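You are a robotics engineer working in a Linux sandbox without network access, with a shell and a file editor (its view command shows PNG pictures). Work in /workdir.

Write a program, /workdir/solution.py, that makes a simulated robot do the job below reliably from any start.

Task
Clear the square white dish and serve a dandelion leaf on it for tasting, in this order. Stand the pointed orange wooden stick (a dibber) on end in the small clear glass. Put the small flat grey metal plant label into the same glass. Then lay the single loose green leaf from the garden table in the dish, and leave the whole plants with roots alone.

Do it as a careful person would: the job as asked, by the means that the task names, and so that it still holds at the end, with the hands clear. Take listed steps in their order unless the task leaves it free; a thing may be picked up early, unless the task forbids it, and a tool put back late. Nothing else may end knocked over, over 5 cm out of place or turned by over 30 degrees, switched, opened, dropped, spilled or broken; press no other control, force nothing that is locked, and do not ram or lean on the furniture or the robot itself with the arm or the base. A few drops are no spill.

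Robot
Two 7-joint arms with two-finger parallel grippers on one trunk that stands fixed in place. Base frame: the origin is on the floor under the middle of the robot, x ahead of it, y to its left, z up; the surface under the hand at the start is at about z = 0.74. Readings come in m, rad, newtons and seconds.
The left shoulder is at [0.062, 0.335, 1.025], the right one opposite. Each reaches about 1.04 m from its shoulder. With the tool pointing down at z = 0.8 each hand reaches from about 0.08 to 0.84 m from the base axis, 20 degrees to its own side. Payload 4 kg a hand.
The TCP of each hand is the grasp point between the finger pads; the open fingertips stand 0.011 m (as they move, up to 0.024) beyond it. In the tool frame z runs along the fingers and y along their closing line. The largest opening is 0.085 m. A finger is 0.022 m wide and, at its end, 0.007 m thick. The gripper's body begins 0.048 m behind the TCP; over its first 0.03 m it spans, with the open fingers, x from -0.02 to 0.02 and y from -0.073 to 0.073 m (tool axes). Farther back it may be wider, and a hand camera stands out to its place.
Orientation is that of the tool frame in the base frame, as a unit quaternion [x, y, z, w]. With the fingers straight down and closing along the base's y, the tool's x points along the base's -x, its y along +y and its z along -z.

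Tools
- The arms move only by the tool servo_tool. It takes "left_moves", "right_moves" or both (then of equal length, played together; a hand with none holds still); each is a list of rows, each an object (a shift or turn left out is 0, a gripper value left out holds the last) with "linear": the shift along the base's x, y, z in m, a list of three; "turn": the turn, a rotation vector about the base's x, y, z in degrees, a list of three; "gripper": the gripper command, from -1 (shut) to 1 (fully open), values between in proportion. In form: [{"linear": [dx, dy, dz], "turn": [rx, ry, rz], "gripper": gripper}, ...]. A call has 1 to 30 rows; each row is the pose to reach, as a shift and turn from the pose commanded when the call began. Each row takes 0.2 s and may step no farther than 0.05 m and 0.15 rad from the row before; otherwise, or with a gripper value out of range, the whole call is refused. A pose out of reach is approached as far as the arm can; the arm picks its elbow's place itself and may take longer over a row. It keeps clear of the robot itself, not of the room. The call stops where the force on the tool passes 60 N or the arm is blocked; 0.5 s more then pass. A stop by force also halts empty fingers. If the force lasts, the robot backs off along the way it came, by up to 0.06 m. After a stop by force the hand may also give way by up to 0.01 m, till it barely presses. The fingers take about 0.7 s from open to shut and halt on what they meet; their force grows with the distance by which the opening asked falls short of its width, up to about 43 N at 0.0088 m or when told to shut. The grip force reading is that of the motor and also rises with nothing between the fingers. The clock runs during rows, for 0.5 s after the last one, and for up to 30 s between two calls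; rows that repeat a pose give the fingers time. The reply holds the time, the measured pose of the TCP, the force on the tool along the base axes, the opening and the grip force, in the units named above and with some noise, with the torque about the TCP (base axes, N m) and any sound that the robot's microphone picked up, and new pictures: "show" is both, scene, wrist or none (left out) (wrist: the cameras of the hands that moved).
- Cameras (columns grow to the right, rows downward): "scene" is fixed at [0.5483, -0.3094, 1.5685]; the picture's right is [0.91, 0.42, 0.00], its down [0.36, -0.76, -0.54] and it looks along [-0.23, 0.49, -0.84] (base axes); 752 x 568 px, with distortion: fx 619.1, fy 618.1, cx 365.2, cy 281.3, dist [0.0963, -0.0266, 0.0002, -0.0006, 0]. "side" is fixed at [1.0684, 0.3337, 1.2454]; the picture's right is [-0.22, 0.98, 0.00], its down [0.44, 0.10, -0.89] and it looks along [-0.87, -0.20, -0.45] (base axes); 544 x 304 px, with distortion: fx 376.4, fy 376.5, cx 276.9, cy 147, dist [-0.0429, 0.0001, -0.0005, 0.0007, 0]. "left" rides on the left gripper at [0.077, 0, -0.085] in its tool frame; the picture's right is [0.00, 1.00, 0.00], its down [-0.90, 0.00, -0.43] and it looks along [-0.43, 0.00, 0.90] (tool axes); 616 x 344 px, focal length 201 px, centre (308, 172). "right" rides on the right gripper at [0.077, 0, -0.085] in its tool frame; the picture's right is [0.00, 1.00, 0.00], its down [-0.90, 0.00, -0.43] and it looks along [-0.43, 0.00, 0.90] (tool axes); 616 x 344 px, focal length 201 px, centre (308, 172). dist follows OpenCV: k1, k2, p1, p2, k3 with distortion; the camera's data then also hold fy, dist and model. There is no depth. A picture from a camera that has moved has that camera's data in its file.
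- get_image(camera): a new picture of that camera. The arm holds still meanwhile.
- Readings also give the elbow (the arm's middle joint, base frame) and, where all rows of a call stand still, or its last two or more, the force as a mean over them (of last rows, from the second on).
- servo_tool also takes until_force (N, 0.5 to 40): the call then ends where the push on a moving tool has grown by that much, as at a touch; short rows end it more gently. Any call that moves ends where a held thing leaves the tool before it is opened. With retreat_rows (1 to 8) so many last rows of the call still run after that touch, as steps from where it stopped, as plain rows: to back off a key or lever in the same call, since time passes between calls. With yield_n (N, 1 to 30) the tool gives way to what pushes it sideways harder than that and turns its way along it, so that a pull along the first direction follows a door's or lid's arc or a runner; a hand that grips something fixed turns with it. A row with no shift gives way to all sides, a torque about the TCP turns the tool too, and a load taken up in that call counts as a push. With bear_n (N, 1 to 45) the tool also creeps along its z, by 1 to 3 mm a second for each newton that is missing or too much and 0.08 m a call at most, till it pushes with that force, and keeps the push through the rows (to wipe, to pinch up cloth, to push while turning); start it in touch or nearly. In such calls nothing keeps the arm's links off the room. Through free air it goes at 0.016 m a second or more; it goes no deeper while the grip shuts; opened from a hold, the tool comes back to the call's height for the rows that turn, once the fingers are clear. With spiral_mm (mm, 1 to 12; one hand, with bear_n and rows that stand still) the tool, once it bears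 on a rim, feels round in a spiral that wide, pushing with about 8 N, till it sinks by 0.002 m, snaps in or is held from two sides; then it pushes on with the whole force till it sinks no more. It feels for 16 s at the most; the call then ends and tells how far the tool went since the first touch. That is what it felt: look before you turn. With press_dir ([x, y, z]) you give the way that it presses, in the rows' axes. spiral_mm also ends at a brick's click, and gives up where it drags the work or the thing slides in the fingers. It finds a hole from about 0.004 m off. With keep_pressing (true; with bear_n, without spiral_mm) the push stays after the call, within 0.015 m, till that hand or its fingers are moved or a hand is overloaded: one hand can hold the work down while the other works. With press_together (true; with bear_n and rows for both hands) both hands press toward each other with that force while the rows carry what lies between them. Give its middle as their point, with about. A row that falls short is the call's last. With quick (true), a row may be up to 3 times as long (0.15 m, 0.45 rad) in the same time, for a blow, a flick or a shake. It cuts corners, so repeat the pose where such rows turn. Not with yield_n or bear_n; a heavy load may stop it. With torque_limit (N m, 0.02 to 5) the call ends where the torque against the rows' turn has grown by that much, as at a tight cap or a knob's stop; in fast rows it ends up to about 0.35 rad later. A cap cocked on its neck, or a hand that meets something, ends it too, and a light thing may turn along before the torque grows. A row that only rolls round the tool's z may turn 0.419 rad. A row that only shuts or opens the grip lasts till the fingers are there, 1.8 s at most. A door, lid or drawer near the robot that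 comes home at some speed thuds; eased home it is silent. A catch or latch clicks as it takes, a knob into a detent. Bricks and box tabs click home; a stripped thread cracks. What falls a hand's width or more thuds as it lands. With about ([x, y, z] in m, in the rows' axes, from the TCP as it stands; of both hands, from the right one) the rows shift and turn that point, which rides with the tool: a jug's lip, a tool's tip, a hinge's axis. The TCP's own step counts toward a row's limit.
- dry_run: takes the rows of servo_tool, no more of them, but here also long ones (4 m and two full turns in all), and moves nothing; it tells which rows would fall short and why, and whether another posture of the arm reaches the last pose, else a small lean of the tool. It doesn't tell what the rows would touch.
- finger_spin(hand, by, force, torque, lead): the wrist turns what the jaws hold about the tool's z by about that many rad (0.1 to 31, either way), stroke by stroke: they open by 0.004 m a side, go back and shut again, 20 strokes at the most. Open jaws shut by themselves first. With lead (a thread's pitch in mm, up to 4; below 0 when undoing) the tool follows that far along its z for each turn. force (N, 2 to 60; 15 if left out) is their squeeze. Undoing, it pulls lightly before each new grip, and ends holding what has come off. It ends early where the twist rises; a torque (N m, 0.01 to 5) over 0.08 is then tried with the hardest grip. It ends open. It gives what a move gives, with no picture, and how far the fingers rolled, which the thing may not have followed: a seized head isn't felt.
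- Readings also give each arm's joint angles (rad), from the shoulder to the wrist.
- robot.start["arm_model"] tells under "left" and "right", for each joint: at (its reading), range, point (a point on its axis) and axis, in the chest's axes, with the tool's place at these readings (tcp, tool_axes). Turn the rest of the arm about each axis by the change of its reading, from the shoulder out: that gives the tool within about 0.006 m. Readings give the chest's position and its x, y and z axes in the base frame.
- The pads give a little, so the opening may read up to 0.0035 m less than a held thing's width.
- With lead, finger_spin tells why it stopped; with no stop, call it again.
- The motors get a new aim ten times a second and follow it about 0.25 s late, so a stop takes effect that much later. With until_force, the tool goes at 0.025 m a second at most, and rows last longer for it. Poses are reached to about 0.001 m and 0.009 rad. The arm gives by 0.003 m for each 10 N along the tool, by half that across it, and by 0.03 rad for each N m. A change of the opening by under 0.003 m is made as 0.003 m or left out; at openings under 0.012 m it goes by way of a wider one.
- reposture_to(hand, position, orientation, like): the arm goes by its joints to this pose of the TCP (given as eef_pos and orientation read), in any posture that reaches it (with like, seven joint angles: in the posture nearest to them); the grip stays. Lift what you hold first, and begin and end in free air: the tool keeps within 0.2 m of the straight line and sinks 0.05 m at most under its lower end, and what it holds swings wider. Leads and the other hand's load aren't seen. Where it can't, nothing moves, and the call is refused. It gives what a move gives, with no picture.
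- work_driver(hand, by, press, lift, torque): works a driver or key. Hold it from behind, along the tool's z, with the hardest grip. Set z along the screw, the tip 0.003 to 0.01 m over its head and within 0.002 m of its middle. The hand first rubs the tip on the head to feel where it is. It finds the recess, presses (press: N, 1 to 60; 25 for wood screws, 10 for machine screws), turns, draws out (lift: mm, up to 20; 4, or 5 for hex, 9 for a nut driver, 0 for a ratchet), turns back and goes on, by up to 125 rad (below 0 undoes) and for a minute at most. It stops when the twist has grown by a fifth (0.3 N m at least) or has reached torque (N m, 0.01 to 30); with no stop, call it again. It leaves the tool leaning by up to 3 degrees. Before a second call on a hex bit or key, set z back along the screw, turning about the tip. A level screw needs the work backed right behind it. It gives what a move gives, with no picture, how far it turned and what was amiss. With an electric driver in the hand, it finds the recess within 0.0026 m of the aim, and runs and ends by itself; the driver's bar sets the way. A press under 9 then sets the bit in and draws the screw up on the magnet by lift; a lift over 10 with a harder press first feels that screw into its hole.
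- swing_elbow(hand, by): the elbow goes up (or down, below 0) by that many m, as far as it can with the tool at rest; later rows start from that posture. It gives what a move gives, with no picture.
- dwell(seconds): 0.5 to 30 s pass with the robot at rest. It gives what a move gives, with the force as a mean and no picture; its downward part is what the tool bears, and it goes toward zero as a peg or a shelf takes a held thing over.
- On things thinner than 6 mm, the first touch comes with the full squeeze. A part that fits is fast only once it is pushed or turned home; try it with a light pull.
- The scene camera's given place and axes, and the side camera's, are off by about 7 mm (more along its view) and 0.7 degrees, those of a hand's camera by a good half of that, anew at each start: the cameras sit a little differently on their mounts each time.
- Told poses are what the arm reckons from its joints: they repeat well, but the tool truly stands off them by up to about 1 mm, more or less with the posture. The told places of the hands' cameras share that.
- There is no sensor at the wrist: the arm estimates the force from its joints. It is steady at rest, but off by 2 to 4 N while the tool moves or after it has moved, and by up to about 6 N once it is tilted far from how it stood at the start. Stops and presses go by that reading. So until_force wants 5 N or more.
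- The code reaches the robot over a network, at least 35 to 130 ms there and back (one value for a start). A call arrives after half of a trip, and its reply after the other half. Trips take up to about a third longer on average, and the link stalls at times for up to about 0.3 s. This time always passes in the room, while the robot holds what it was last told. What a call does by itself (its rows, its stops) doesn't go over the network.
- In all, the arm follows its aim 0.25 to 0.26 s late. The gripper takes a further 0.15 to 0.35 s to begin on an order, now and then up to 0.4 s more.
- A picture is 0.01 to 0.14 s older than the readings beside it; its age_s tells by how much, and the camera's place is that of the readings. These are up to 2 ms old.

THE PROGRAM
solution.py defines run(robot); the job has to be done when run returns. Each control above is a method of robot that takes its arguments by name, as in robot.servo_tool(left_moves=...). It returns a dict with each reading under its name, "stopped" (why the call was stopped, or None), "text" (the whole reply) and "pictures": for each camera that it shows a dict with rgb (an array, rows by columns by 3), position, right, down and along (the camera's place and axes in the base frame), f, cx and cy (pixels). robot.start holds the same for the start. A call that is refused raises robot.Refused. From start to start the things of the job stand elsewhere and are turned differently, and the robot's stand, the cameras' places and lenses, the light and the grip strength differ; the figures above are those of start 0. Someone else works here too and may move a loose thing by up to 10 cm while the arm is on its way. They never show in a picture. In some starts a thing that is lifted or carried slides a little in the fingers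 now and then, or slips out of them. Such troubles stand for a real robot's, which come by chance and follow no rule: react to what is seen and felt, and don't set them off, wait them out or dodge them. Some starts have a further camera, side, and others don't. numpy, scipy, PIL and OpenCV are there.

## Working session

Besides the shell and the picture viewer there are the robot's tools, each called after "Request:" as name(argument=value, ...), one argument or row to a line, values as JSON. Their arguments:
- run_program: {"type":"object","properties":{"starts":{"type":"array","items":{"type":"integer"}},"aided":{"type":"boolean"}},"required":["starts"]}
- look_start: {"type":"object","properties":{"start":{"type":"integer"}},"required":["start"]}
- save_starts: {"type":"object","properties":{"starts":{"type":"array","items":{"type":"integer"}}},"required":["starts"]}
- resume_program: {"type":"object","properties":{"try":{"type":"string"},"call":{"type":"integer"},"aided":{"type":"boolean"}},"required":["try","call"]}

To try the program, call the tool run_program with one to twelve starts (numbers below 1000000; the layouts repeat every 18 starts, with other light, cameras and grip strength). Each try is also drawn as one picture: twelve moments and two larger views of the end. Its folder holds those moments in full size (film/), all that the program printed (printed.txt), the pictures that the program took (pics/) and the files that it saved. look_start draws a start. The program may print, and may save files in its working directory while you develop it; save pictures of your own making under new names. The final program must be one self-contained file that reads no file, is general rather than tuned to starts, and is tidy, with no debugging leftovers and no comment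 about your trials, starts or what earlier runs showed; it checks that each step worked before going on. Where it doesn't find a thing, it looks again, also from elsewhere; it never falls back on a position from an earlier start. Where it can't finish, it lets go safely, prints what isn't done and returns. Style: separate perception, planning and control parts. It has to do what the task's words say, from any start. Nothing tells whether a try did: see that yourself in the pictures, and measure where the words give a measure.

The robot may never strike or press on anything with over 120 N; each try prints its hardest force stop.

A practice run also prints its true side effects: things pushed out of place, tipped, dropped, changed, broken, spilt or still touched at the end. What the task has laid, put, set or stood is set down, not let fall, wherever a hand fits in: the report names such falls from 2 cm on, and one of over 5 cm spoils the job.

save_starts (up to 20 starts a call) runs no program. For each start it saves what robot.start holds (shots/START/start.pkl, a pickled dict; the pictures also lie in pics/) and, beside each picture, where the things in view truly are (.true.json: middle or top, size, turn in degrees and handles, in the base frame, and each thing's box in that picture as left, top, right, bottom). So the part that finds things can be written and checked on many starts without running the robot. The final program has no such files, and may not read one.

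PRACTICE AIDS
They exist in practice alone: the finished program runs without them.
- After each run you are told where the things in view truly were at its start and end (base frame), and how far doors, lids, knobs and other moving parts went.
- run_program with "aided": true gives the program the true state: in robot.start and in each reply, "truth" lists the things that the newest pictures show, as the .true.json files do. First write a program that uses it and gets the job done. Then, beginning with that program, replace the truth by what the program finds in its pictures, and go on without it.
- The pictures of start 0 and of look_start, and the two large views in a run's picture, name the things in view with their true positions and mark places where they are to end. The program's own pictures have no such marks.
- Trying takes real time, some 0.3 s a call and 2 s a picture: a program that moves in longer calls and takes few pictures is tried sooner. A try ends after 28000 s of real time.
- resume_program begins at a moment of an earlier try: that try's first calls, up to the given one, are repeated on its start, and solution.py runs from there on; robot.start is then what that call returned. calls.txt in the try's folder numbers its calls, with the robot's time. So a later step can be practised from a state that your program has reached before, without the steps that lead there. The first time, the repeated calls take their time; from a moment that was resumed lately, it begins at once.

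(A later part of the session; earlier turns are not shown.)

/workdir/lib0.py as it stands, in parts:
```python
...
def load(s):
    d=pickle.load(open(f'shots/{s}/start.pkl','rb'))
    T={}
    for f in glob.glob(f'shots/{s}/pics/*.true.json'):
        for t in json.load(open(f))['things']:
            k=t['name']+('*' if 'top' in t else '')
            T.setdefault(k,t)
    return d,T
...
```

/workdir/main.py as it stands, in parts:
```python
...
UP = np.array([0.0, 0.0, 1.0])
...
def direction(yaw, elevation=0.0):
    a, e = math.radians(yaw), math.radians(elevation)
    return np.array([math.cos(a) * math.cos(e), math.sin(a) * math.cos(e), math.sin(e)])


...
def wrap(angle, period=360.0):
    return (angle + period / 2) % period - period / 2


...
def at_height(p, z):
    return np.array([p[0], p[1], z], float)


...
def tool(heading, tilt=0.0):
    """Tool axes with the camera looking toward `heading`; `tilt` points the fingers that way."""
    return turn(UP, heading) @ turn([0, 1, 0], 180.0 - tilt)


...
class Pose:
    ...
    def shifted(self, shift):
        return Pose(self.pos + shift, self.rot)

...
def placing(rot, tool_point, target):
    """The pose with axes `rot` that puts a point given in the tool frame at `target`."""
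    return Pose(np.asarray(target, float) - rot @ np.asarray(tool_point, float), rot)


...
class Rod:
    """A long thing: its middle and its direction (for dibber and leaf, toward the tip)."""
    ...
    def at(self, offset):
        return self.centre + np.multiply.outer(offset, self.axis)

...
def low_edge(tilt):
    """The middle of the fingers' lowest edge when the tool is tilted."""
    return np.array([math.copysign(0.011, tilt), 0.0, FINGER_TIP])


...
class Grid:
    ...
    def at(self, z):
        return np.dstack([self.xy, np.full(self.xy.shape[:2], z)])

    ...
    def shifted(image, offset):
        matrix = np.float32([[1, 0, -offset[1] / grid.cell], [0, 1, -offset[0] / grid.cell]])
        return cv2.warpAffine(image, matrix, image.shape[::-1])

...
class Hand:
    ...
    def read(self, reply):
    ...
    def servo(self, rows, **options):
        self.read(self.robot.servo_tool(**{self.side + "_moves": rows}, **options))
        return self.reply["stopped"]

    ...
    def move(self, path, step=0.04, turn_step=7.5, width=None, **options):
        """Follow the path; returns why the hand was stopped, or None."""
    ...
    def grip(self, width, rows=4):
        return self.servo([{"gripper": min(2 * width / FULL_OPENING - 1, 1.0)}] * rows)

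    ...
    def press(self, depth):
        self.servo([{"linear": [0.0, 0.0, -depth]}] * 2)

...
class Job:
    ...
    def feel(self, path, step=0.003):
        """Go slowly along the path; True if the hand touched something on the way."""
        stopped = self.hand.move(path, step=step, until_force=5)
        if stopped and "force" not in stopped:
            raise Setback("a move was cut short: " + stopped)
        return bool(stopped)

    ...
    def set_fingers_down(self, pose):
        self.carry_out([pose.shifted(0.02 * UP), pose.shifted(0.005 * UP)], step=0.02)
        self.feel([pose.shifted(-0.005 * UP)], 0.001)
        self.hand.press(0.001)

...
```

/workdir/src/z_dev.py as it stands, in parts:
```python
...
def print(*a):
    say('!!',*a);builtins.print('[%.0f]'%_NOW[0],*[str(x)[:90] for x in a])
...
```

```bash
cd /workdir; for r in runs/029* runs/030* runs/031* runs/032*; do echo "== $r"; tail -3 $r/solution.py | grep -o "^TRIALS.*" | cut -c1-300; sort $r/out.txt | cut -c1-90 | awk '{k=$1" "$2; n[k]++; if(n[k]<=2)print}' | head -24; done 2>&1 | head -170
```

```text
== runs/029_start117
TRIALS=[(22,0),(22,2),(22,-2),(22,3.5),(22,-3.5),(15,0),(15,1),(15,-1),(15,2),(15,-2),(15,2.5),(15,-2.5),(15,3),(15,-3),(15,4),(15,-4)]
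sort: cannot read: runs/029_start117/out.txt: No such file or directory
== runs/030_start109
TRIALS=[(f'{n}p{p}',15,-15,p,w) for n,w in (('direct',(7,)),('soft',(8.8,4.5)),('hard',(1,))) for p in (-0.6,0,1,2.5)]*3
directp0 ok zt 0.1 z0 0.1 fz 0.9 rise 0.2 9.7/5
gone [0.565, 0.171, 0.741]
hardp1 RIDE zt -0.1 z0 -0.2 fz 3.9 rise 0.8 0.0/17
softp1 ok zt -0.0 z0 -0.1 fz 2.1 rise 0.0 9.7/17 9.7/20
== runs/030_start111
TRIALS=[(f'{n}p{p}',15,-15,p,w) for n,w in (('direct',(7,)),('soft',(8.8,4.5)),('hard',(1,))) for p in (-0.6,0,1,2.5)]*3
directp0 ok zt -0.0 z0 -0.0 fz 0.4 rise 0.2 9.7/29
directp0 ok zt 0.1 z0 0.1 fz 0.9 rise 0.2 9.7/28
directp1 RIDE zt 0.3 z0 0.1 fz 1.5 rise 1.3 6.1/0
directp1 ok zt 0.2 z0 0.1 fz 0.1 rise 0.0 9.7/29
directp2.5 ok zt -0.0 z0 -0.0 fz 5.6 rise 0.1 9.2/24
directp2.5 ok zt -0.0 z0 -0.3 fz 4.7 rise 0.1 9.7/18
gone [0.565, 0.117, 0.741]
hardp0 ok zt -0.0 z0 -0.0 fz 0.9 rise 0.1 8.8/44
hardp0 ok zt 0.1 z0 0.1 fz 0.6 rise 0.1 9.2/44
hardp1 RIDE zt -0.0 z0 -0.1 fz 1.3 rise 0.9 0.0/35
hardp1 ok zt 0.2 z0 -0.0 fz 2.7 rise 0.1 9.7/45
hardp2.5 ok zt -0.2 z0 -0.3 fz 6.6 rise 0.2 9.7/45
hardp2.5 ok zt 0.1 z0 -0.0 fz 3.9 rise 0.0 9.7/22
softp-0.6 ok zt -0.0 z0 -0.1 fz -1.8 rise 0.1 9.7/4 9.2/25
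softp-0.6 ok zt -0.0 z0 0.1 fz -0.7 rise 0.1 9.7/4 9.2/23
softp0 ok zt -0.0 z0 -0.0 fz 0.7 rise 0.2 9.7/4 9.7/21
softp0 ok zt 0.1 z0 0.1 fz -1.1 rise 0.1 9.7/1 9.7/22
softp1 ok zt 0.1 z0 0.1 fz 2.7 rise 0.2 9.7/4 9.7/22
softp2.5 RIDE zt -0.2 z0 -0.3 fz 4.2 rise 1.2 9.7/6 4.0/0
softp2.5 ok zt 0.1 z0 -0.1 fz 3.0 rise 0.0 9.7/3 9.7/22
== runs/030_start113
TRIALS=[(f'{n}p{p}',15,-15,p,w) for n,w in (('direct',(7,)),('soft',(8.8,4.5)),('hard',(1,))) for p in (-0.6,0,1,2.5)]*3
directp-0.6 ok zt 0.2 z0 0.2 fz 2.4 rise 0.1 9.2/20
directp-0.6 ok zt 0.3 z0 0.3 fz 1.3 rise 0.0 9.2/20
directp1 ok zt -0.0 z0 -0.2 fz 3.3 rise 0.1 9.2/23
directp1 ok zt 0.2 z0 0.1 fz 5.0 rise 0.0 9.7/21
directp2.5 RIDE zt 0.1 z0 -0.1 fz 8.6 rise 1.1 5.6/0
directp2.5 ok zt -0.0 z0 -0.1 fz 7.5 rise 0.0 9.7/18
gone [0.512, 0.168, 0.741]
hardp-0.6 RIDE zt 0.1 z0 0.1 fz 2.3 rise 1.2 0.0/26
hardp-0.6 RIDE zt 0.3 z0 0.3 fz 2.2 rise 0.8 0.0/24
hardp0 RIDE zt 0.1 z0 0.1 fz 2.1 rise 1.2 0.0/24
hardp0 ok zt 0.1 z0 0.1 fz 2.1 rise 0.0 9.2/34
hardp0 ok zt 0.2 z0 0.2 fz 1.5 rise 0.0 9.7/34
hardp1 ok zt 0.2 z0 0.1 fz 3.6 rise 0.1 9.7/34
hardp1 ok zt 0.2 z0 0.1 fz 3.9 rise 0.1 9.2/32
hardp2.5 ok zt -0.0 z0 -0.1 fz 7.1 rise 0.1 9.7/34
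hardp2.5 ok zt 0.1 z0 -0.0 fz 8.8 rise 0.2 9.7/33
softp0 RIDE zt 0.1 z0 0.1 fz 3.3 rise 1.1 9.7/0 3.2/0
softp0 ok zt 0.2 z0 0.2 fz 2.8 rise 0.2 9.7/3 9.7/19
softp1 ok zt -0.2 z0 -0.2 fz 3.6 rise 0.3 9.7/1 9.7/25
softp1 ok zt 0.1 z0 0.1 fz 4.9 rise 0.0 9.7/4 9.7/19
softp2.5 ok zt 0.1 z0 -0.0 fz 7.4 rise 0.2 9.7/2 9.7/20
softp2.5 ok zt 0.2 z0 0.1 fz 5.2 rise -0.1 10.4/4 9.7/19
== runs/030_start117
TRIALS=[(f'{n}p{p}',15,-15,p,w) for n,w in (('direct',(7,)),('soft',(8.8,4.5)),('hard',(1,))) for p in (-0.6,0,1,2.5)]*3
directp0 ok zt -0.0 z0 -0.0 fz 0.7 rise 0.2 9.6/18
gone [0.514, 0.116, 0.741]
softp-0.6 RIDE zt -0.0 z0 0.1 fz 0.1 rise 0.7 9.9/5 2.0/0
softp1 RIDE zt 0.1 z0 -0.0 fz 3.2 rise 1.5 9.6/2 0.9/0
== runs/031_start109
TRIALS=[('t-15_hard',-15,0.02,8.8,3,5),('t-1_hard',-1,0.026,8.8,3,5),('t+10_hard',10,0.008,8.8,3,5),('t+10_hi_hard',10,0.008,8.8,9,5),('t-15_soft',-15,0.02,8.8,3,0),('t-1_soft',-1,0.026,8.8,3,0),('t-15mid_soft',-15,0.004,8.8,3,0)]*5
t+10_hard MISS zt 0.2 z0 0.2 9.7/1 9.7/1 up2.7 t1 6.0/0
t+10_hard MISS zt 0.3 z0 0.3 9.7/0 9.7/0 up2.6 t1 4.4/0
t+10_hard ok zt 0.1 z0 0.1 9.7/2 9.7/1 up2.7 t0 9.7/18 0.759,t0
t+10_hi_hard MISS zt 0.1 z0 0.1 9.7/0 9.7/0 up8.9 t1 4.4/0
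t+10_hi_hard MISS zt 0.3 z0 0.3 9.7/0 9.7/0 up9.0 t1 4.8/0
t+10_hi_hard ok zt 0.4 z0 0.4 9.7/1 9.7/1 up8.5 t1 9.7/19 0.76,t1
t-15_hard MISS zt -0.1 z0 -0.1 9.7/2 8.5/0 up2.9 t1 4.8/0
t-15_hard MISS zt 0.1 z0 0.1 9.7/1 9.2/0 up2.8 t1 4.4/0
t-15_hard SLIP zt -0.1 z0 -0.1 9.7/1 9.7/1 up3.3 t2 9.2/18 0.747,t1
t-15_hard ok zt -0.1 z0 -0.1 9.7/1 9.7/1 up3.0 t2 9.7/18 0.758,t2
t-15_hard ok zt -0.1 z0 -0.1 9.7/2 9.7/2 up3.1 t2 9.7/19 0.759,t2
t-15_soft SLIP zt -0.0 z0 -0.0 9.7/0 9.7/0 up2.7 t1 0.747,t1
t-15_soft SLIP zt -0.0 z0 -0.0 9.7/1 9.7/1 up2.9 t2 0.747,t1
t-15mid_soft SLIP zt 0.4 z0 0.4 9.7/0 9.7/0 up2.8 t1 0.747,t1
t-15mid_soft ok zt 0.2 z0 0.2 9.7/1 9.7/1 up2.6 t1 0.759,t1
t-15mid_soft ok zt 0.2 z0 0.2 9.7/2 9.7/1 up2.6 t1 0.76,t1
t-1_hard MISS zt -0.1 z0 -0.1 8.5/0 8.0/0 up2.2 t1 3.9/0
t-1_hard MISS zt -0.1 z0 -0.1 9.7/0 9.7/0 up2.5 t1 6.0/0
t-1_soft MISS zt -0.1 z0 -0.1 8.0/0 8.0/0 up2.4 t1
t-1_soft SLIP zt -0.1 z0 -0.1 9.9/0 9.7/0 up2.4 t1 0.747,t1
t-1_soft SLIP zt -0.2 z0 -0.2 9.7/0 9.2/0 up2.4 t1 0.747,t1
== runs/031_start111
TRIALS=[('t-15_hard',-15,0.02,8.8,3,5),('t-1_hard',-1,0.026,8.8,3,5),('t+10_hard',10,0.008,8.8,3,5),('t+10_hi_hard',10,0.008,8.8,9,5),('t-15_soft',-15,0.02,8.8,3,0),('t-1_soft',-1,0.026,8.8,3,0),('t-15mid_soft',-15,0.004,8.8,3,0)]*5
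t+10_hard MISS zt 0.4 z0 0.4 9.7/4 9.7/3 up2.3 t1 4.4/0
t+10_hard MISS zt 0.9 z0 0.9 9.7/0 9.7/0 up2.7 t1 4.4/0
t+10_hard ok zt 0.2 z0 0.2 9.7/3 9.7/2 up3.2 t1 9.7/24 0.759,t1
t+10_hard ok zt 0.3 z0 0.3 9.7/2 9.7/3 up2.4 t1 9.2/25 0.76,t1
t+10_hi_hard MISS zt 0.2 z0 0.2 9.7/3 9.7/2 up8.9 t1 2.7/0
t+10_hi_hard MISS zt 0.2 z0 0.2 9.7/4 9.7/3 up9.3 t0 2.3/0
t+10_hi_hard ok zt 0.1 z0 0.1 9.7/5 9.7/5 up9.1 t1 9.7/26 0.759,t1
t+10_hi_hard ok zt 0.4 z0 0.4 9.7/4 9.7/5 up8.8 t1 9.2/19 0.759,t1
t-15_hard MISS zt -0.0 z0 -0.0 9.7/2 9.7/2 up3.1 t1 5.7/0
t-15_hard MISS zt -0.0 z0 -0.0 9.7/4 8.0/0 up2.6 t1 4.8/0
t-15_hard ok zt -0.0 z0 -0.0 9.7/3 9.7/4 up2.7 t2 9.7/26 0.759,t2
t-15_soft MISS zt 0.1 z0 0.1 9.7/5 8.0/0 up2.8 t1
t-15_soft SLIP zt -0.1 z0 -0.1 9.7/1 9.7/1 up2.7 t1 0.747,t1
t-15_soft ok zt 0.1 z0 0.1 9.7/18 9.7/18 up3.3 t1 0.759,t1
t-15_soft ok zt 0.1 z0 0.1 9.7/6 9.7/6 up2.4 t1 0.761,t1
t-15mid_soft MISS zt 0.4 z0 0.4 9.7/4 8.0/0 up2.8 t1
t-15mid_soft ok zt 0.1 z0 0.1 9.7/2 9.7/2 up3.0 t1 0.759,t1
t-15mid_soft ok zt 0.4 z0 0.4 9.7/0 9.7/0 up2.4 t90 0.751,t90
t-1_hard MISS zt -0.1 z0 -0.1 8.8/1 8.8/0 up3.1 t1 6.1/0
t-1_hard MISS zt -0.2 z0 -0.2 8.4/0 8.4/0 up3.3 t1 4.8/0
t-1_soft MISS zt -0.1 z0 -0.1 8.0/0 8.0/0 up2.5 t1
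t-1_soft MISS zt -0.1 z0 -0.1 8.4/0 8.0/0 up2.5 t1
t-1_soft SLIP zt -0.1 z0 -0.1 9.2/0 9.2/0 up2.5 t1 0.747,t1
t-1_soft SLIP zt -0.2 z0 -0.2 8.8/0 8.8/0 up2.6 t1 0.747,t1
== runs/031_start116
TRIALS=[('t-15_hard',-15,0.02,8.8,3,5),('t-1_hard',-1,0.026,8.8,3,5),('t+10_hard',10,0.008,8.8,3,5),('t+10_hi_hard',10,0.008,8.8,9,5),('t-15_soft',-15,0.02,8.8,3,0),('t-1_soft',-1,0.026,8.8,3,0),('t-15mid_soft',-15,0.004,8.8,3,0)]*5
t+10_hard MISS zt 0.2 z0 0.2 9.7/1 9.0/0 up2.9 t1 5.5/0
t+10_hard MISS zt 0.5 z0 0.5 9.7/0 9.7/0 up2.5 t1 4.7/0
t+10_hard ok zt 0.4 z0 0.4 9.7/2 9.7/2 up2.6 t1 9.7/20 0.76,t1
t+10_hi_hard MISS zt 0.3 z0 0.3 9.7/0 9.7/0 up9.1 t1 5.1/0
t+10_hi_hard MISS zt 0.3 z0 0.3 9.7/3 9.7/3 up8.8 t1 0.0/0
t+10_hi_hard ok zt 0.3 z0 0.3 9.7/3 9.7/3 up8.5 t1 9.7/20 0.759,t1
t+10_hi_hard ok zt 0.3 z0 0.3 9.7/6 9.7/7 up9.1 t1 9.7/7 0.759,t1
t-15_hard MISS zt -0.0 z0 -0.0 9.7/1 9.7/2 up3.1 t2 4.7/0
t-15_hard MISS zt 0.1 z0 0.1 9.7/0 9.7/0 up3.0 t1 4.7/0
t-15_hard ok zt 0.3 z0 0.3 9.7/2 9.7/1 up2.6 t2 9.4/20 0.759,t2
t-15_soft SLIP zt -0.0 z0 -0.0 9.7/2 9.7/2 up3.2 t2 0.747,t1
t-15_soft SLIP zt 0.1 z0 0.1 9.7/1 9.0/0 up2.9 t1 0.747,t1
t-15_soft ok zt 0.1 z0 0.1 9.7/12 9.7/12 up2.8 t1 0.76,t1
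t-15mid_soft SLIP zt 0.4 z0 0.4 9.0/0 9.0/0 up2.6 t1 0.747,t1
t-15mid_soft SLIP zt 0.5 z0 0.5 9.7/0 8.6/0 up2.5 t1 0.747,t1
t-15mid_soft ok zt 0.5 z0 0.5 9.7/2 9.7/2 up2.8 t1 0.759,t1
t-1_hard MISS zt -0.3 z0 -0.3 9.4/0 9.4/0 up3.2 t1 3.9/0
t-1_hard MISS zt 0.0 z0 0.0 8.6/1 8.2/0 up2.7 t1 5.5/0
t-1_soft MISS zt 0.2 z0 0.2 8.2/0 8.2/0 up2.4 t1
t-1_soft SLIP zt 0.0 z0 0.0 9.0/0 8.6/0 up2.3 t1 0.747,t1
t-1_soft SLIP zt 0.0 z0 0.0 9.0/0 8.6/0 up3.2 t1 0.747,t1
== runs/031_start117
TRIALS=[('t-15_hard',-15,0.02,8.8,3,5),('t-1_hard',-1,0.026,8.8,3,5),('t+10_hard',10,0.008,8.8,3,5),('t+10_hi_hard',10,0.008,8.8,9,5),('t-15_soft',-15,0.02,8.8,3,0),('t-1_soft',-1,0.026,8.8,3,0),('t-15mid_soft',-15,0.004,8.8,3,0)]*5
gone [0.518, 0.128, 0.741]
t+10_hard MISS zt 0.2 z0 0.2 9.6/19 9.3/0 up1.2 t1 4.3/0
t+10_hard MISS zt 0.4 z0 0.4 9.6/1 9.6/0 up2.6 t1 4.1/0
t+10_hi_hard MISS zt 0.2 z0 0.2 9.6/0 9.6/0 up8.7 t1 5.5/0
t+10_hi_hard MISS zt 0.3 z0 0.3 9.6/0 9.6/0 up9.5 t1 5.5/0
t-15_soft SLIP zt -0.0 z0 -0.0 9.6/2 9.6/2 up3.1 t2 0.747,t1
t-15_soft SLIP zt 0.5 z0 0.5 9.6/1 9.3/0 up2.4 t1 0.747,t1
t-15mid_soft ok zt 0.2 z0 0.2 9.6/2 9.6/2 up2.8 t1 0.759,t1
t-1_hard MISS zt -0.1 z0 -0.1 8.1/0 8.1/0 up2.3 t1 6.1/0
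t-1_hard MISS zt -0.1 z0 -0.1 9.6/0 9.6/0 up2.6 t1 5.2/0
t-1_soft SLIP zt -0.1 z0 -0.1 8.7/0 8.7/0 up2.8 t1 0.747,t1
== runs/032_start112
TRIALS=[(f't{t}_o{o}',t,o*0.001,1,(1,)) for t,o in ((-15,20),(-15,2),(-30,20),(-30,2),(-44,20),(-44,2),(-8,20))]*10
t-15_o2 ok zt -0.0 z0 -0.0 9.5/25 rise 0.0 0.741
t-15_o2 ok zt -0.0 z0 -0.1 9.5/25 rise 0.0 0.741
t-15_o20 RIDE zt 0.2 z0 0.2 0.0/15 rise 0.8 0.741
t-15_o20 SLIP zt -0.0 z0 -0.0 9.5/24 rise 0.0 0.741
t-15_o20 SLIP zt -0.1 z0 -0.1 9.5/25 rise 0.0 0.741
t-15_o20 ok zt -0.0 z0 -0.0 9.5/25 rise 0.0 0.741
t-15_o20 ok zt -0.1 z0 -0.1 9.5/25 rise 0.0 0.741
t-30_o2 ok zt -0.1 z0 -0.1 10.1/24 rise 0.0 0.741
t-30_o2 ok zt -0.1 z0 -0.1 10.1/25 rise 0.0 0.741
t-30_o20 RIDE zt 0.0 z0 0.0 0.0/15 rise 0.9 0.741
t-30_o20 RIDE zt 0.1 z0 0.0 0.0/15 rise 1.0 0.741
t-30_o20 ok zt -0.1 z0 -0.1 10.1/24 rise 0.2 0.741
t-30_o20 ok zt -0.1 z0 -0.1 10.1/25 rise 0.0 0.741
t-44_o2 ok zt -0.0 z0 -0.1 10.1/24 rise 0.1 0.741
t-44_o2 ok zt -0.0 z0 -0.1 10.1/25 rise 0.0 0.741
t-44_o20 ok zt -0.0 z0 -0.0 10.1/25 rise 0.0 0.741
t-44_o20 ok zt -0.0 z0 -0.0 10.1/26 rise 0.2 0.741
t-8_o20 RIDE zt 0.1 z0 0.1 0.0/15 rise 1.1 0.741
t-8_o20 SLIP zt 0.1 z0 0.0 9.5/25 rise 0.0 0.741
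t-8_o20 ok zt -0.1 z0 -0.1 9.5/25 rise 0.0 0.741
t-8_o20 ok zt 0.0 z0 0.0 9.5/24 rise 0.1 0.741
== runs/032_start117
```

```bash
cd /workdir; cat > xq2.py <<'E'

def run(robot):
    job=Job(robot);hand=job.hand
    def truth(tag=None):
        r=robot.servo_tool(left_moves=[{}],show='both');hand.read(r)
        T={t['name']:t for t in r['truth'] if 'top' not in t}
        if tag:print(tag,(hand.pose.pos*1000).round(1),r['left_contact_force'],*[(T[n]['centre'],T[n].get('yaw'),T[n].get('tilt')) for n in ('zinc plant label','square dish') if n in T])
        return T
    def label(tag):
        lab=truth(tag)['zinc plant label'];yaw=158+wrap(lab['yaw']-158,180)
        return Rod(at_height(lab['centre'],0.747),direction(yaw)),yaw
    rod,yaw=label('start')
    p=placing(tool(yaw,-25),low_edge(-25),rod.at(0.0))
    hand.move([p.shifted(0.06*UP)],width=0.0)
    job.set_fingers_down(p)
    hand.move([hand.pose.shifted(0.023*direction(71)-0.001*UP)],step=0.004)
    hand.move([hand.pose.shifted(0.03*UP)],step=0.01)
    rod,yaw=label('side')
    tilt=35
    p=placing(tool(yaw,tilt),low_edge(tilt),rod.at(-0.034)-0.001*UP)
    hand.move([p.shifted(0.04*UP)],width=0.0)
    job.set_fingers_down(p);truth('down')
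    hand.servo([{'linear':(rod.axis*0.003*k).tolist()} for k in (1,2,3,4,5,5)]);truth('15')
    for i in range(7):
        hand.servo([{'linear':(rod.axis*0.0025*k).tolist()} for k in (1,2,2)]);truth(str(5*i+20))
    hand.move([hand.pose.shifted(0.03*UP)],step=0.01);truth('up')
E
cat main.py xq2.py > solution.py
```

```text
(no output)
```

Request:
resume_program(
  try="036_start200",
  call=54,
  aided=true,
)

```text
start 200: the program crashed; ended at 124 s after 10 calls; force stops 0; side effects: none; picture: runs/040_start200/film.png
truly, at the start (base frame, m): wooden dibber middle [0.48, 0.112, 0.76], turned 161.0 degrees; small glass top [0.461, 0.417, 0.749], turned 66.0 degrees; zinc plant label middle [0.515, 0.121, 0.747], turned -22.0 degrees; dandelion leaf middle [0.47, -0.171, 0.741], its own corners [[0.418, -0.118, 0.741], [0.481, -0.215, 0.743], [0.514, -0.204, 0.743], [0.423, -0.114, 0.741]], 100% lying open; dish top [0.528, 0.141, 0.746], turned 71.0 degrees; small glass middle [0.461, 0.417, 0.769], turned 66.0 degrees; twine spool middle [0.506, 0.036, 0.778], turned 90.0 degrees; wooden salad bowl middle [0.715, 0.46, 0.795], turned 90.0 degrees; twine end middle [0.552, 0.032, 0.752]; short twine middle [0.591, -0.023, 0.741]; square dish middle [0.527, 0.141, 0.749], turned 71.0 degrees; twine coil middle [0.592, 0.064, 0.742]; cigarette stub middle [0.661, 0.046, 0.76], turned 98.0 degrees; cigarette stub middle [0.675, 0.048, 0.76], turned 78.0 degrees; cigarette stub middle [0.667, 0.058, 0.753], turned 174.0 degrees; cigarette stub middle [0.674, 0.047, 0.753], turned -174.0 degrees
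truly, at the end (base frame, m): wooden dibber middle [0.447, 0.431, 0.812], turned 134.0 degrees; small glass top [0.461, 0.417, 0.749], turned 66.0 degrees; zinc plant label middle [0.52, 0.141, 0.747], turned -25.0 degrees; dandelion leaf middle [0.47, -0.171, 0.741], its own corners [[0.418, -0.118, 0.741], [0.481, -0.215, 0.743], [0.514, -0.204, 0.743], [0.423, -0.114, 0.741]], 100% lying open; dish top [0.528, 0.143, 0.746], turned 71.0 degrees; square dish middle [0.528, 0.143, 0.749], turned 71.0 degrees; twine coil middle [0.592, 0.064, 0.742]; twine spool middle [0.506, 0.036, 0.778], turned 90.0 degrees; twine end middle [0.552, 0.032, 0.752]; cigarette stub middle [0.672, 0.069, 0.753], turned -178.0 degrees; cigarette stub middle [0.661, 0.046, 0.76], turned 98.0 degrees; cigarette stub middle [0.667, 0.058, 0.753], turned 174.0 degrees; ashtray middle [0.67, 0.052, 0.753], turned 90.0 degrees; cigarette stub middle [0.675, 0.048, 0.76], turned 78.0 degrees; cigarette stub middle [0.674, 0.047, 0.753], turned -174.0 degrees; short twine middle [0.591, -0.023, 0.741]
start [485.2 149.3 862.6] [-0.2, -0.1, -1.6] ([0.515, 0.121, 0.747], -22.0, 1) ([0.527, 0.141, 0.749], 71.0, 1)
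side [522.4 143.6 801. ] [-0.3, 0.4, -1.0] ([0.52, 0.141, 0.747], -25.0, 1) ([0.528, 0.143, 0.749], 71.0, 1)
Traceback (most recent call last):
  File "solution.py", line 1592, in run
    job.set_fingers_down(p);truth('down')
    ~~~~~~~~~~~~~~~~~~~~^^^
  File "solution.py", line 1211, in set_fingers_down
    self.carry_out([pose.shifted(0.02 * UP), pose.shifted(0.005 * UP)], step=0.02)
    ~~~~~~~~~~~~~~^^^^^^^^^^^^^^^^^^^^^^^^^^^^^^^^^^^^^^^^^^^^^^^^^^^^^^^^^^^^^^^^
  File "solution.py", line 1168, in carry_out
    raise Setback("a move was cut short: " + stopped)
<run_path>.Setback: a move was cut short: stopped in row 4 (left hand): the arm was blocked; the commanded pose is now the measured one
```

```bash
cd /workdir; python - <<'E'
s=open('xq2.py').read()
s=s.replace("tilt=35","tilt=-30").replace("rod.at(-0.034)","rod.at(0.034)").replace("rod.axis*0.003*k","-rod.axis*0.005*k").replace("truth('15')","truth('25')").replace("rod.axis*0.0025*k","-rod.axis*0.0025*k").replace("5*i+20","5*i+30")
open('xq2.py','w').write(s)
E
cat main.py xq2.py > solution.py; tail -3 runs/040_start200/calls.txt
```

```text
62 118.5 s servo_tool
63 121.5 s servo_tool
64 123.7 s servo_tool
```

Request:
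resume_program(
  try="036_start200",
  call=54,
  aided=true,
)

```text
start 200: the program ran to its end; ended at 145 s after 31 calls; force stops 0; side effects: none; picture: runs/041_start200/film.png
truly, at the start (base frame, m): wooden dibber middle [0.48, 0.112, 0.76], turned 161.0 degrees; small glass top [0.461, 0.417, 0.749], turned 66.0 degrees; zinc plant label middle [0.515, 0.121, 0.747], turned -22.0 degrees; dandelion leaf middle [0.47, -0.171, 0.741], its own corners [[0.418, -0.118, 0.741], [0.481, -0.215, 0.743], [0.514, -0.204, 0.743], [0.423, -0.114, 0.741]], 100% lying open; dish top [0.528, 0.141, 0.746], turned 71.0 degrees; small glass middle [0.461, 0.417, 0.769], turned 66.0 degrees; twine spool middle [0.506, 0.036, 0.778], turned 90.0 degrees; wooden salad bowl middle [0.715, 0.46, 0.795], turned 90.0 degrees; twine end middle [0.552, 0.032, 0.752]; short twine middle [0.591, -0.023, 0.741]; square dish middle [0.527, 0.141, 0.749], turned 71.0 degrees; twine coil middle [0.592, 0.064, 0.742]; cigarette stub middle [0.661, 0.046, 0.76], turned 98.0 degrees; cigarette stub middle [0.675, 0.048, 0.76], turned 78.0 degrees; cigarette stub middle [0.667, 0.058, 0.753], turned 174.0 degrees; cigarette stub middle [0.674, 0.047, 0.753], turned -174.0 degrees
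truly, at the end (base frame, m): wooden dibber middle [0.447, 0.431, 0.812], turned 134.0 degrees; small glass top [0.461, 0.417, 0.749], turned 66.0 degrees; zinc plant label middle [0.567, 0.107, 0.748], turned -46.0 degrees; dandelion leaf middle [0.47, -0.171, 0.741], its own corners [[0.418, -0.118, 0.741], [0.481, -0.215, 0.743], [0.514, -0.204, 0.743], [0.423, -0.114, 0.741]], 100% lying open; dish top [0.554, 0.129, 0.746], turned 70.0 degrees; square dish middle [0.554, 0.129, 0.749], turned 70.0 degrees; twine coil middle [0.594, 0.063, 0.742]; twine spool middle [0.506, 0.036, 0.778], turned 90.0 degrees; twine end middle [0.552, 0.032, 0.752]; cigarette stub middle [0.661, 0.046, 0.76], turned 98.0 degrees; cigarette stub middle [0.672, 0.069, 0.753], turned -178.0 degrees; cigarette stub middle [0.667, 0.058, 0.753], turned 174.0 degrees; ashtray middle [0.67, 0.052, 0.753], turned 90.0 degrees; cigarette stub middle [0.675, 0.048, 0.76], turned 78.0 degrees; cigarette stub middle [0.674, 0.047, 0.753], turned -174.0 degrees; cigarette stub middle [0.668, 0.036, 0.753], turned 170.0 degrees
start [485.2 149.3 862.6] [-0.2, -0.1, -1.6] ([0.515, 0.121, 0.747], -22.0, 1) ([0.527, 0.141, 0.749], 71.0, 1)
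side [522.4 143.  801.7] [0.2, -0.2, -0.7] ([0.521, 0.14, 0.747], -24.0, 1) ([0.528, 0.142, 0.749], 71.0, 1)
down [488.2 154.7 771.6] [0.2, 1.1, 2.0] ([0.521, 0.139, 0.747], -24.0, 1) ([0.528, 0.142, 0.748], 71.0, 1)
25 [509.8 145.4 771.6] [-2.1, 2.2, 3.9] ([0.542, 0.13, 0.747], -26.0, 1) ([0.548, 0.132, 0.749], 70.0, 1)
30 [514.7 142.5 771.4] [-1.7, 0.5, 1.7] ([0.546, 0.128, 0.747], -25.0, 1) ([0.552, 0.13, 0.749], 70.0, 1)
35 [519.8 140.3 771.7] [0.0, 0.3, 3.2] ([0.55, 0.124, 0.747], -28.0, 2) ([0.553, 0.13, 0.749], 70.0, 1)
40 [524.3 138.3 771.8] [-1.3, 1.2, 2.6] ([0.553, 0.121, 0.747], -32.0, 2) ([0.553, 0.13, 0.749], 70.0, 1)
45 [529.3 136.1 772. ] [-1.3, 0.5, 2.8] ([0.557, 0.116, 0.747], -37.0, 1) ([0.553, 0.13, 0.749], 70.0, 1)
50 [533.  134.7 772.1] [-1.9, 1.2, 5.0] ([0.56, 0.114, 0.747], -40.0, 2) ([0.554, 0.13, 0.749], 70.0, 1)
55 [537.9 132.7 772.2] [-1.4, 0.7, 4.4] ([0.564, 0.111, 0.747], -41.0, 1) ([0.554, 0.13, 0.749], 70.0, 1)
60 [542.5 130.4 772.3] [-1.1, 1.0, 3.6] ([0.568, 0.107, 0.747], -45.0, 1) ([0.555, 0.129, 0.749], 70.0, 1)
up [543.  130.9 800.2] [1.8, -0.2, -1.0] ([0.567, 0.107, 0.748], -46.0, 1) ([0.554, 0.129, 0.749], 70.0, 1)
```

```bash
cd /workdir; python - <<'E'
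s=open('xq2.py').read()
s=s.replace("    job.set_fingers_down(p);truth('down')","    hand.move([p.shifted(0.005*UP)],step=0.02);job.feel([p.shifted(-0.005*UP)],0.001);truth('touch');hand.press(-0.0006);truth('down')")
open('xq2.py','w').write(s)
E
cat main.py xq2.py > solution.py
```

```text
(no output)
```

Request:
resume_program(
  try="036_start200",
  call=54,
  aided=true,
)

```text
start 200: the program ran to its end; ended at 146 s after 32 calls; force stops 0; side effects: none; picture: runs/042_start200/film.png
truly, at the start (base frame, m): wooden dibber middle [0.48, 0.112, 0.76], turned 161.0 degrees; small glass top [0.461, 0.417, 0.749], turned 66.0 degrees; zinc plant label middle [0.515, 0.121, 0.747], turned -22.0 degrees; dandelion leaf middle [0.47, -0.171, 0.741], its own corners [[0.418, -0.118, 0.741], [0.481, -0.215, 0.743], [0.514, -0.204, 0.743], [0.423, -0.114, 0.741]], 100% lying open; dish top [0.528, 0.141, 0.746], turned 71.0 degrees; small glass middle [0.461, 0.417, 0.769], turned 66.0 degrees; twine spool middle [0.506, 0.036, 0.778], turned 90.0 degrees; wooden salad bowl middle [0.715, 0.46, 0.795], turned 90.0 degrees; twine end middle [0.552, 0.032, 0.752]; short twine middle [0.591, -0.023, 0.741]; square dish middle [0.527, 0.141, 0.749], turned 71.0 degrees; twine coil middle [0.592, 0.064, 0.742]; cigarette stub middle [0.661, 0.046, 0.76], turned 98.0 degrees; cigarette stub middle [0.675, 0.048, 0.76], turned 78.0 degrees; cigarette stub middle [0.667, 0.058, 0.753], turned 174.0 degrees; cigarette stub middle [0.674, 0.047, 0.753], turned -174.0 degrees
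truly, at the end (base frame, m): wooden dibber middle [0.447, 0.431, 0.812], turned 134.0 degrees; small glass top [0.461, 0.417, 0.749], turned 66.0 degrees; zinc plant label middle [0.569, 0.116, 0.748], turned -26.0 degrees; dandelion leaf middle [0.47, -0.171, 0.741], its own corners [[0.418, -0.118, 0.741], [0.481, -0.215, 0.743], [0.514, -0.204, 0.743], [0.423, -0.114, 0.741]], 100% lying open; dish top [0.547, 0.133, 0.746], turned 72.0 degrees; square dish middle [0.547, 0.133, 0.749], turned 72.0 degrees; twine spool middle [0.506, 0.036, 0.778], turned 90.0 degrees; twine coil middle [0.595, 0.063, 0.742]; twine end middle [0.552, 0.032, 0.752]; cigarette stub middle [0.661, 0.046, 0.76], turned 98.0 degrees; cigarette stub middle [0.672, 0.069, 0.753], turned -178.0 degrees; cigarette stub middle [0.667, 0.058, 0.753], turned 174.0 degrees; ashtray middle [0.67, 0.052, 0.753], turned 90.0 degrees; cigarette stub middle [0.675, 0.048, 0.76], turned 78.0 degrees; cigarette stub middle [0.674, 0.047, 0.753], turned -174.0 degrees; cigarette stub middle [0.668, 0.036, 0.753], turned 170.0 degrees
start [485.2 149.3 862.6] [-0.2, -0.1, -1.6] ([0.515, 0.121, 0.747], -22.0, 1) ([0.527, 0.141, 0.749], 71.0, 1)
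side [522.3 143.2 801.2] [-0.1, 1.5, -1.0] ([0.521, 0.14, 0.747], -26.0, 1) ([0.527, 0.143, 0.749], 71.0, 1)
touch [488.7 155.5 771.5] [0.2, -0.4, 0.1] ([0.521, 0.139, 0.747], -26.0, 1) ([0.527, 0.143, 0.749], 71.0, 1)
down [488.7 155.5 771.5] [0.2, -0.4, 0.1] ([0.521, 0.139, 0.747], -26.0, 1) ([0.527, 0.142, 0.749], 71.0, 1)
25 [511.4 144.4 773.1] [-1.2, 0.7, 2.1] ([0.54, 0.13, 0.747], -26.0, 1) ([0.528, 0.142, 0.749], 71.0, 1)
30 [515.3 142.4 773. ] [-0.4, 0.2, 1.3] ([0.544, 0.128, 0.747], -26.0, 1) ([0.528, 0.142, 0.749], 71.0, 1)
35 [520.4 139.5 773.1] [-1.0, -0.1, 2.0] ([0.549, 0.126, 0.747], -25.0, 1) ([0.528, 0.142, 0.748], 71.0, 1)
40 [524.3 138.1 773.1] [-2.0, 1.1, 2.2] ([0.553, 0.124, 0.748], -26.0, 3) ([0.53, 0.141, 0.748], 71.0, 1)
45 [529.4 135.5 773.2] [-1.6, 0.7, 2.7] ([0.558, 0.122, 0.749], -26.0, 4) ([0.535, 0.139, 0.749], 71.0, 1)
50 [533.2 133.9 773.3] [-1.9, -0.1, 2.8] ([0.562, 0.12, 0.749], -26.0, 4) ([0.539, 0.137, 0.749], 71.0, 1)
55 [538.1 131.6 773.5] [-0.8, 0.8, 2.4] ([0.567, 0.118, 0.749], -26.0, 5) ([0.543, 0.135, 0.749], 72.0, 1)
60 [542.  129.4 773.4] [-1.5, 1.1, 2.4] ([0.571, 0.115, 0.75], -26.0, 5) ([0.547, 0.133, 0.749], 72.0, 1)
up [542.8 129.3 801.6] [0.3, -0.1, -1.8] ([0.569, 0.116, 0.748], -26.0, 1) ([0.547, 0.133, 0.749], 72.0, 1)
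```

```bash
cd /workdir; cat xs.py; for r in 032 033 034 035; do echo "== $r"; grep -h "^TRIALS" runs/${r}_*/solution.py | head -1 | cut -c1-250; python xs.py $r; done; grep -h '"zinc' -A12 shots/0/pics/000_scene.true.json | head -30; python -c "
import json
for t in json.load(open('/workdir/shots/0/pics/000_left.true.json'))['things']:
    if 'zinc' in t['name'] or 'dish' in t['name']:print(t)"
```

```text
import glob,sys,collections,numpy as np
R=collections.defaultdict(lambda:collections.defaultdict(str))
for d in sorted(sum((glob.glob('runs/%s_*'%a) for a in sys.argv[1:]),[])):
    L=open(d+'/out.txt').read().split('\n')[:-1]
    print(d[5:],len(L),L[-2:] if 'gone' in L[-1] else '')
    for l in L:
        a=l.split()
        if a[0]!='gone':R[a[0]][d[-3:]]+=a[1][0]
for k in sorted(R):
    s=''.join(R[k].values());print(k,'%d/%d'%(s.count('o'),len(s)),dict(R[k]))
== 032
TRIALS=[(f't{t}_o{o}',t,o*0.001,1,(1,)) for t,o in ((-15,20),(-15,2),(-30,20),(-30,2),(-44,20),(-44,2),(-8,20))]*10
032_start112 70 
032_start117 7 ['t-44_o20 RIDE zt 0.4 z0 0.3 0.0/0 rise -0.2 0.741', 'gone [0.535, 0.415, 0.001]']
t-15_o2 11/11 {'112': 'oooooooooo', '117': 'o'}
t-15_o20 5/10 {'112': 'oSooSRSooS'}
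t-30_o2 10/10 {'112': 'oooooooooo'}
t-30_o20 8/10 {'112': 'ooooRRoooo'}
t-44_o2 11/11 {'112': 'oooooooooo', '117': 'o'}
t-44_o20 11/13 {'112': 'oooooooooo', '117': 'oSR'}
t-8_o20 9/11 {'112': 'oooRoSoooo', '117': 'o'}
== 033
TRIALS=[(f't{t}_o{o}_w{w}',t,o*0.001,1,(w,)) for t,o,w in ((-15,2,1),(-25,1,1),(-15,2,7),(-25,1,7),(-20,6,1),(-20,-3,1))]*10
033_start111 2 ['t-20_o6_w1 RIDE zt 0.4 z0 0.3 0.0/35 rise 0.6 0.747', 'gone [0.565, 0.121, 0.741]']
033_start113 4 ['t-15_o2_w7 RIDE zt 0.7 z0 0.7 7.6/1 rise 0.8 0.747', 'gone [0.515, 0.174, 0.741]']
t-15_o2_w1 1/1 {'113': 'o'}
t-15_o2_w7 0/1 {'113': 'R'}
t-20_o6_w1 0/1 {'111': 'R'}
t-25_o1_w1 1/1 {'113': 'o'}
== 034
TRIALS=[(f'roll{r}',-20,0.002,1,(6,),r) for r in (-3,-1.5,0,1.5,3)]*8
034_start111 32 ['roll-3 RIDE zt 0.9 z0 0.9 5.7/0 rise -0.3 roll -3.1 0.741', 'gone [0.749, 0.369, 0.001]']
034_start113 13 ['roll-1.5 SLIP zt 0.7 z0 0.6 9.2/20 rise 0.0 roll -1.6 0.741', 'gone [0.305, 0.371, 0.001]']
roll-1.5 1/8 {'111': 'SRRRS', '113': 'SoS'}
roll-3 0/8 {'111': 'RRRRRR', '113': 'RR'}
roll0 6/8 {'111': 'oooRoo', '113': 'So'}
roll1.5 1/9 {'111': 'RRRRRoR', '113': 'RS'}
roll3 0/10 {'111': 'RRRRRRR', '113': 'RRR'}
== 035
TRIALS=[(f't{t}_p{p}',t,0.002,p,(4,),r) for r in (-1.5,1.5) for t,p in ((-20,1),(-20,4),(-20,8),(-35,1),(-48,1),(-48,5),(20,1),(35,5))]*3
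035_start112 3 ['t-20_p1 SLIP zt 0.4 z0 0.3 fz 4 9.2/18 rise -0.1 roll -1.5 0.741', 'gone [1.864, 1.116, 0.001]']
035_start117 3 ['t20_p1 SLIP zt 0.5 z0 0.5 fz 3 9.3/23 rise -0.1 roll 1.1 0.741', 'gone [0.385, -0.006, 0.001]']
t-20_p1 0/1 {'112': 'S'}
t-20_p4 0/1 {'117': 'S'}
t-35_p1 0/1 {'112': 'S'}
t20_p1 0/1 {'117': 'S'}
{"time_s": 0.0, "things": [{"name": "wooden dibber", "centre": [0.48, 0.162, 0.76], "size": [0.128, 0.018, 0.018], "yaw": 161.0, "tilt": 5, "foot_top_z": [0.745, 0.774], "box": [423, 281, 490, 338]}, {"name": "small glass", "top": [0.343, 0.22, 0.749], "size": [0.034, 0.034], "yaw": -33.0}, {"name": "zinc plant label", "centre": [0.515, 0.171, 0.747], "size": [0.058, 0.01, 0.002], "yaw": -22.0, "tilt": 1, "foot_top_z": [0.745, 0.748], "box": [462, 303, 493, 330]}, {"name": "dandelion leaf", "centre": [0.47, -0.121, 0.741], "corners": [[0.418, -0.068, 0.741], [0.494, -0.173, 0.742], [0.518, -0.173, 0.741], [0.423, -0.064, 0.741]], "top_z": 0.744, "own_corners": [[0.418, -0.068, 0.741], [0.481, -0.165, 0.743], [0.514, -0.154, 0.743], [0.423, -0.064, 0.741]], "lies_open": 1.0, "box": [350, 432, 390, 545]}, {"name": "dish", "top": [0.528, 0.191, 0.746], "size": [0.107, 0.106], "yaw": 71.0}, {"name": "wooden salad bowl", "centre": [0.715, 0.51, 0.795], "size": [0.28, 0.276, 0.11], "yaw": 90.0, "tilt": 0, "foot_top_z": [0.74, 0.85], "box": [593, 89, 756, 240]}, {"name": "twine spool", "centre": [0.506, 0.086, 0.778], "size": [0.07, 0.07, 0.077], "yaw": 90.0, "tilt": 0, "foot_top_z": [0.74, 0.817], "box": [427, 318, 484, 385]}, {"name": "twine end", "centre": [0.552, 0.082, 0.752], "corners": [[0.51, 0.025, 0.77], [0.516, 0.025, 0.751], [0.618, 0.176, 0.742], [0.618, 0.176, 0.742]], "top_z": 0.803, "box": [440, 340, 547, 404]}, {"name": "square dish", "centre":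 [0.527, 0.191, 0.749], "size": [0.125, 0.124, 0.015], "yaw": 71.0, "tilt": 1, "foot_top_z": [0.74, 0.757], "box": [438, 262, 545, 354]}, {"name": "small glass", "centre": [0.343, 0.22, 0.769], "size": [0.056, 0.055, 0.058], "yaw": -33.0, "tilt": 0, "foot_top_z": [0.74, 0.798], "box": [368, 218, 405, 267]}, {"name": "short twine", "centre": [0.591, 0.027, 0.741], "corners": [[0.572, 0.065, 0.741], [0.611, -0.012, 0.741], [0.611, -0.012, 0.741], [0.572, 0.065, 0.741]], "top_z": 0.741, "box": [490, 394, 502, 456]}, {"name": "dandelion flower", "centre": [0.788, 0.298, 0.748], "size": [0.033, 0.033, 0.015], "yaw": 124.0, "tilt": 180, "foot_top_z": [0.74, 0.755], "box": [671, 307, 698, 329]}, {"name": "dandelion flower", "centre": [0.816, 0.338, 0.748], "size": [0.033, 0.033, 0.015], "yaw": 113.0, "tilt": 0, "foot_top_z": [0.74, 0.755], "box": [698, 291, 724, 312]}, {"name": "twine coil", "centre": [0.592, 0.114, 0.742], "corners": [[0.57, 0.12, 0.741], [0.585, 0.095, 0.741], [0.61, 0.109, 0.741], [0.594, 0.133, 0.743]], "top_z": 0.744, "box": [499, 356, 529, 383]}, {"name": "cigarette stub", "centre": [0.661, 0.096, 0.76], "size": [0.028, 0.008, 0.007], "yaw": 98.0, "tilt": 0, "foot_top_z": [0.756, 0.764], "box": [560, 386, 568, 406]}]}
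{'name': 'zinc plant label', 'centre': [0.515, 0.171, 0.747], 'size': [0.058, 0.01, 0.002], 'yaw': -22.0, 'tilt': 1, 'foot_top_z': [0.745, 0.748], 'box': [168, 92, 177, 123]}
{'name': 'dish', 'top': [0.528, 0.191, 0.746], 'size': [0.107, 0.106], 'yaw': 71.0}
{'name': 'square dish', 'centre': [0.527, 0.191, 0.749], 'size': [0.125, 0.124, 0.015], 'yaw': 71.0, 'tilt': 1, 'foot_top_z': [0.74, 0.757], 'box': [148, 73, 220, 153]}
```

```bash
cd /workdir; cat > xq3.py <<'E'

def run(robot):
    job=Job(robot);hand=job.hand
    def truth(tag=None):
        r=robot.servo_tool(left_moves=[{}],show='both');hand.read(r)
        T={t['name']:t for t in r['truth'] if 'top' not in t}
        if tag:print(tag,(hand.pose.pos*1000).round(1),round(hand.heading,1),hand.width,hand.squeeze,r['left_contact_force'],*[(T[n]['centre'],T[n].get('yaw'),T[n].get('tilt')) for n in ('zinc plant label',) if n in T])
        return T
    def label(tag):
        lab=truth(tag)['zinc plant label'];yaw=158+wrap(lab['yaw']-158,180)
        return Rod(at_height(lab['centre'],0.7457),direction(yaw)),yaw
    for by,force,lead in ((0.1,6,-0.5),(-0.1,6,-0.5),(-0.3,6,-4)):
        rod,yaw=label('start')
        p=placing(tool(yaw,-15),low_edge(-15),rod.at(0.018))
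        hand.move([p.shifted(0.03*UP)],width=0.015)
        job.set_fingers_down(p);t=hand.reply['time']
        try:
            r=robot.finger_spin(hand='left',by=by,force=force,lead=lead);hand.read(r);print(round(r['time']-t,1),r['text'][:r['text'].find('time:')][:400],r['stopped'])
        except robot.Refused as e:print(e)
        truth('spun')
        hand.move([hand.pose.shifted(0.005*UP)],step=0.01);truth('up')
        hand.grip(0.015);hand.move([hand.pose.shifted(0.02*UP)],step=0.01)
E
cat main.py xq3.py > solution.py
```

```text
(no output)
```

Request:
resume_program(
  try="036_start200",
  call=54,
  aided=true,
)

```text
start 200: the program ran to its end; ended at 158 s after 33 calls; force stops 0; side effects: none; picture: runs/043_start200/film.png
truly, at the start (base frame, m): wooden dibber middle [0.48, 0.112, 0.76], turned 161.0 degrees; small glass top [0.461, 0.417, 0.749], turned 66.0 degrees; zinc plant label middle [0.515, 0.121, 0.747], turned -22.0 degrees; dandelion leaf middle [0.47, -0.171, 0.741], its own corners [[0.418, -0.118, 0.741], [0.481, -0.215, 0.743], [0.514, -0.204, 0.743], [0.423, -0.114, 0.741]], 100% lying open; dish top [0.528, 0.141, 0.746], turned 71.0 degrees; small glass middle [0.461, 0.417, 0.769], turned 66.0 degrees; twine spool middle [0.506, 0.036, 0.778], turned 90.0 degrees; wooden salad bowl middle [0.715, 0.46, 0.795], turned 90.0 degrees; twine end middle [0.552, 0.032, 0.752]; short twine middle [0.591, -0.023, 0.741]; square dish middle [0.527, 0.141, 0.749], turned 71.0 degrees; twine coil middle [0.592, 0.064, 0.742]; cigarette stub middle [0.661, 0.046, 0.76], turned 98.0 degrees; cigarette stub middle [0.675, 0.048, 0.76], turned 78.0 degrees; cigarette stub middle [0.667, 0.058, 0.753],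 turned 174.0 degrees; cigarette stub middle [0.674, 0.047, 0.753], turned -174.0 degrees
truly, at the end (base frame, m): wooden dibber middle [0.447, 0.431, 0.812], turned 134.0 degrees; small glass top [0.461, 0.417, 0.749], turned 66.0 degrees; zinc plant label middle [0.515, 0.123, 0.747], turned -9.0 degrees; dandelion leaf middle [0.47, -0.171, 0.741], its own corners [[0.418, -0.118, 0.741], [0.481, -0.215, 0.743], [0.514, -0.204, 0.743], [0.423, -0.114, 0.741]], 100% lying open; dish top [0.528, 0.142, 0.746], turned 72.0 degrees; square dish middle [0.528, 0.142, 0.749], turned 72.0 degrees; twine spool middle [0.506, 0.036, 0.778], turned 90.0 degrees; twine end middle [0.552, 0.032, 0.752]; twine coil middle [0.592, 0.064, 0.742]; cigarette stub middle [0.661, 0.046, 0.76], turned 98.0 degrees; short twine middle [0.591, -0.023, 0.741]; cigarette stub middle [0.667, 0.058, 0.753], turned 174.0 degrees; cigarette stub middle [0.672, 0.069, 0.753], turned -178.0 degrees; ashtray middle [0.67, 0.052, 0.753], turned 90.0 degrees; cigarette stub middle [0.675, 0.048, 0.76], turned 78.0 degrees; cigarette stub middle [0.674, 0.047, 0.753], turned -174.0 degrees
start [485.2 149.3 862.6] 170.1 0.0853 0.1 [-0.2, -0.1, -1.7] ([0.515, 0.121, 0.747], -22.0, 1)
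4.9  None
spun [502.3 126.5 772. ] 152.5 0.0153 0.2 [-0.2, 0.4, -0.9] ([0.515, 0.122, 0.747], -26.0, 1)
up [503.  126.6 776.6] 152.5 0.0153 0.0 [0.7, 0.8, -1.2] ([0.515, 0.122, 0.747], -26.0, 1)
start [502.7 126.  797.1] 152.5 0.0153 0.0 [-0.4, 0.1, 0.5] ([0.515, 0.122, 0.747], -26.0, 1)
5.0  None
spun [502.5 127.3 772.1] 159.9 0.0148 0.0 [-0.8, 0.4, -0.3] ([0.514, 0.122, 0.747], -23.0, 1)
up [503.1 127.3 776.4] 159.9 0.0148 0.0 [0.7, 0.4, -0.3] ([0.514, 0.122, 0.747], -23.0, 1)
start [502.7 128.5 796.5] 159.9 0.0148 0.2 [-0.1, 0.5, -1.3] ([0.514, 0.122, 0.747], -23.0, 1)
5.2  None
spun [501.  127.  772.5] 174.2 0.0148 0.1 [-0.5, 0.3, -0.6] ([0.515, 0.123, 0.747], -9.0, 1)
up [501.1 127.2 776.9] 174.2 0.0148 0.0 [-0.2, 0.7, -0.1] ([0.515, 0.123, 0.747], -9.0, 1)
```

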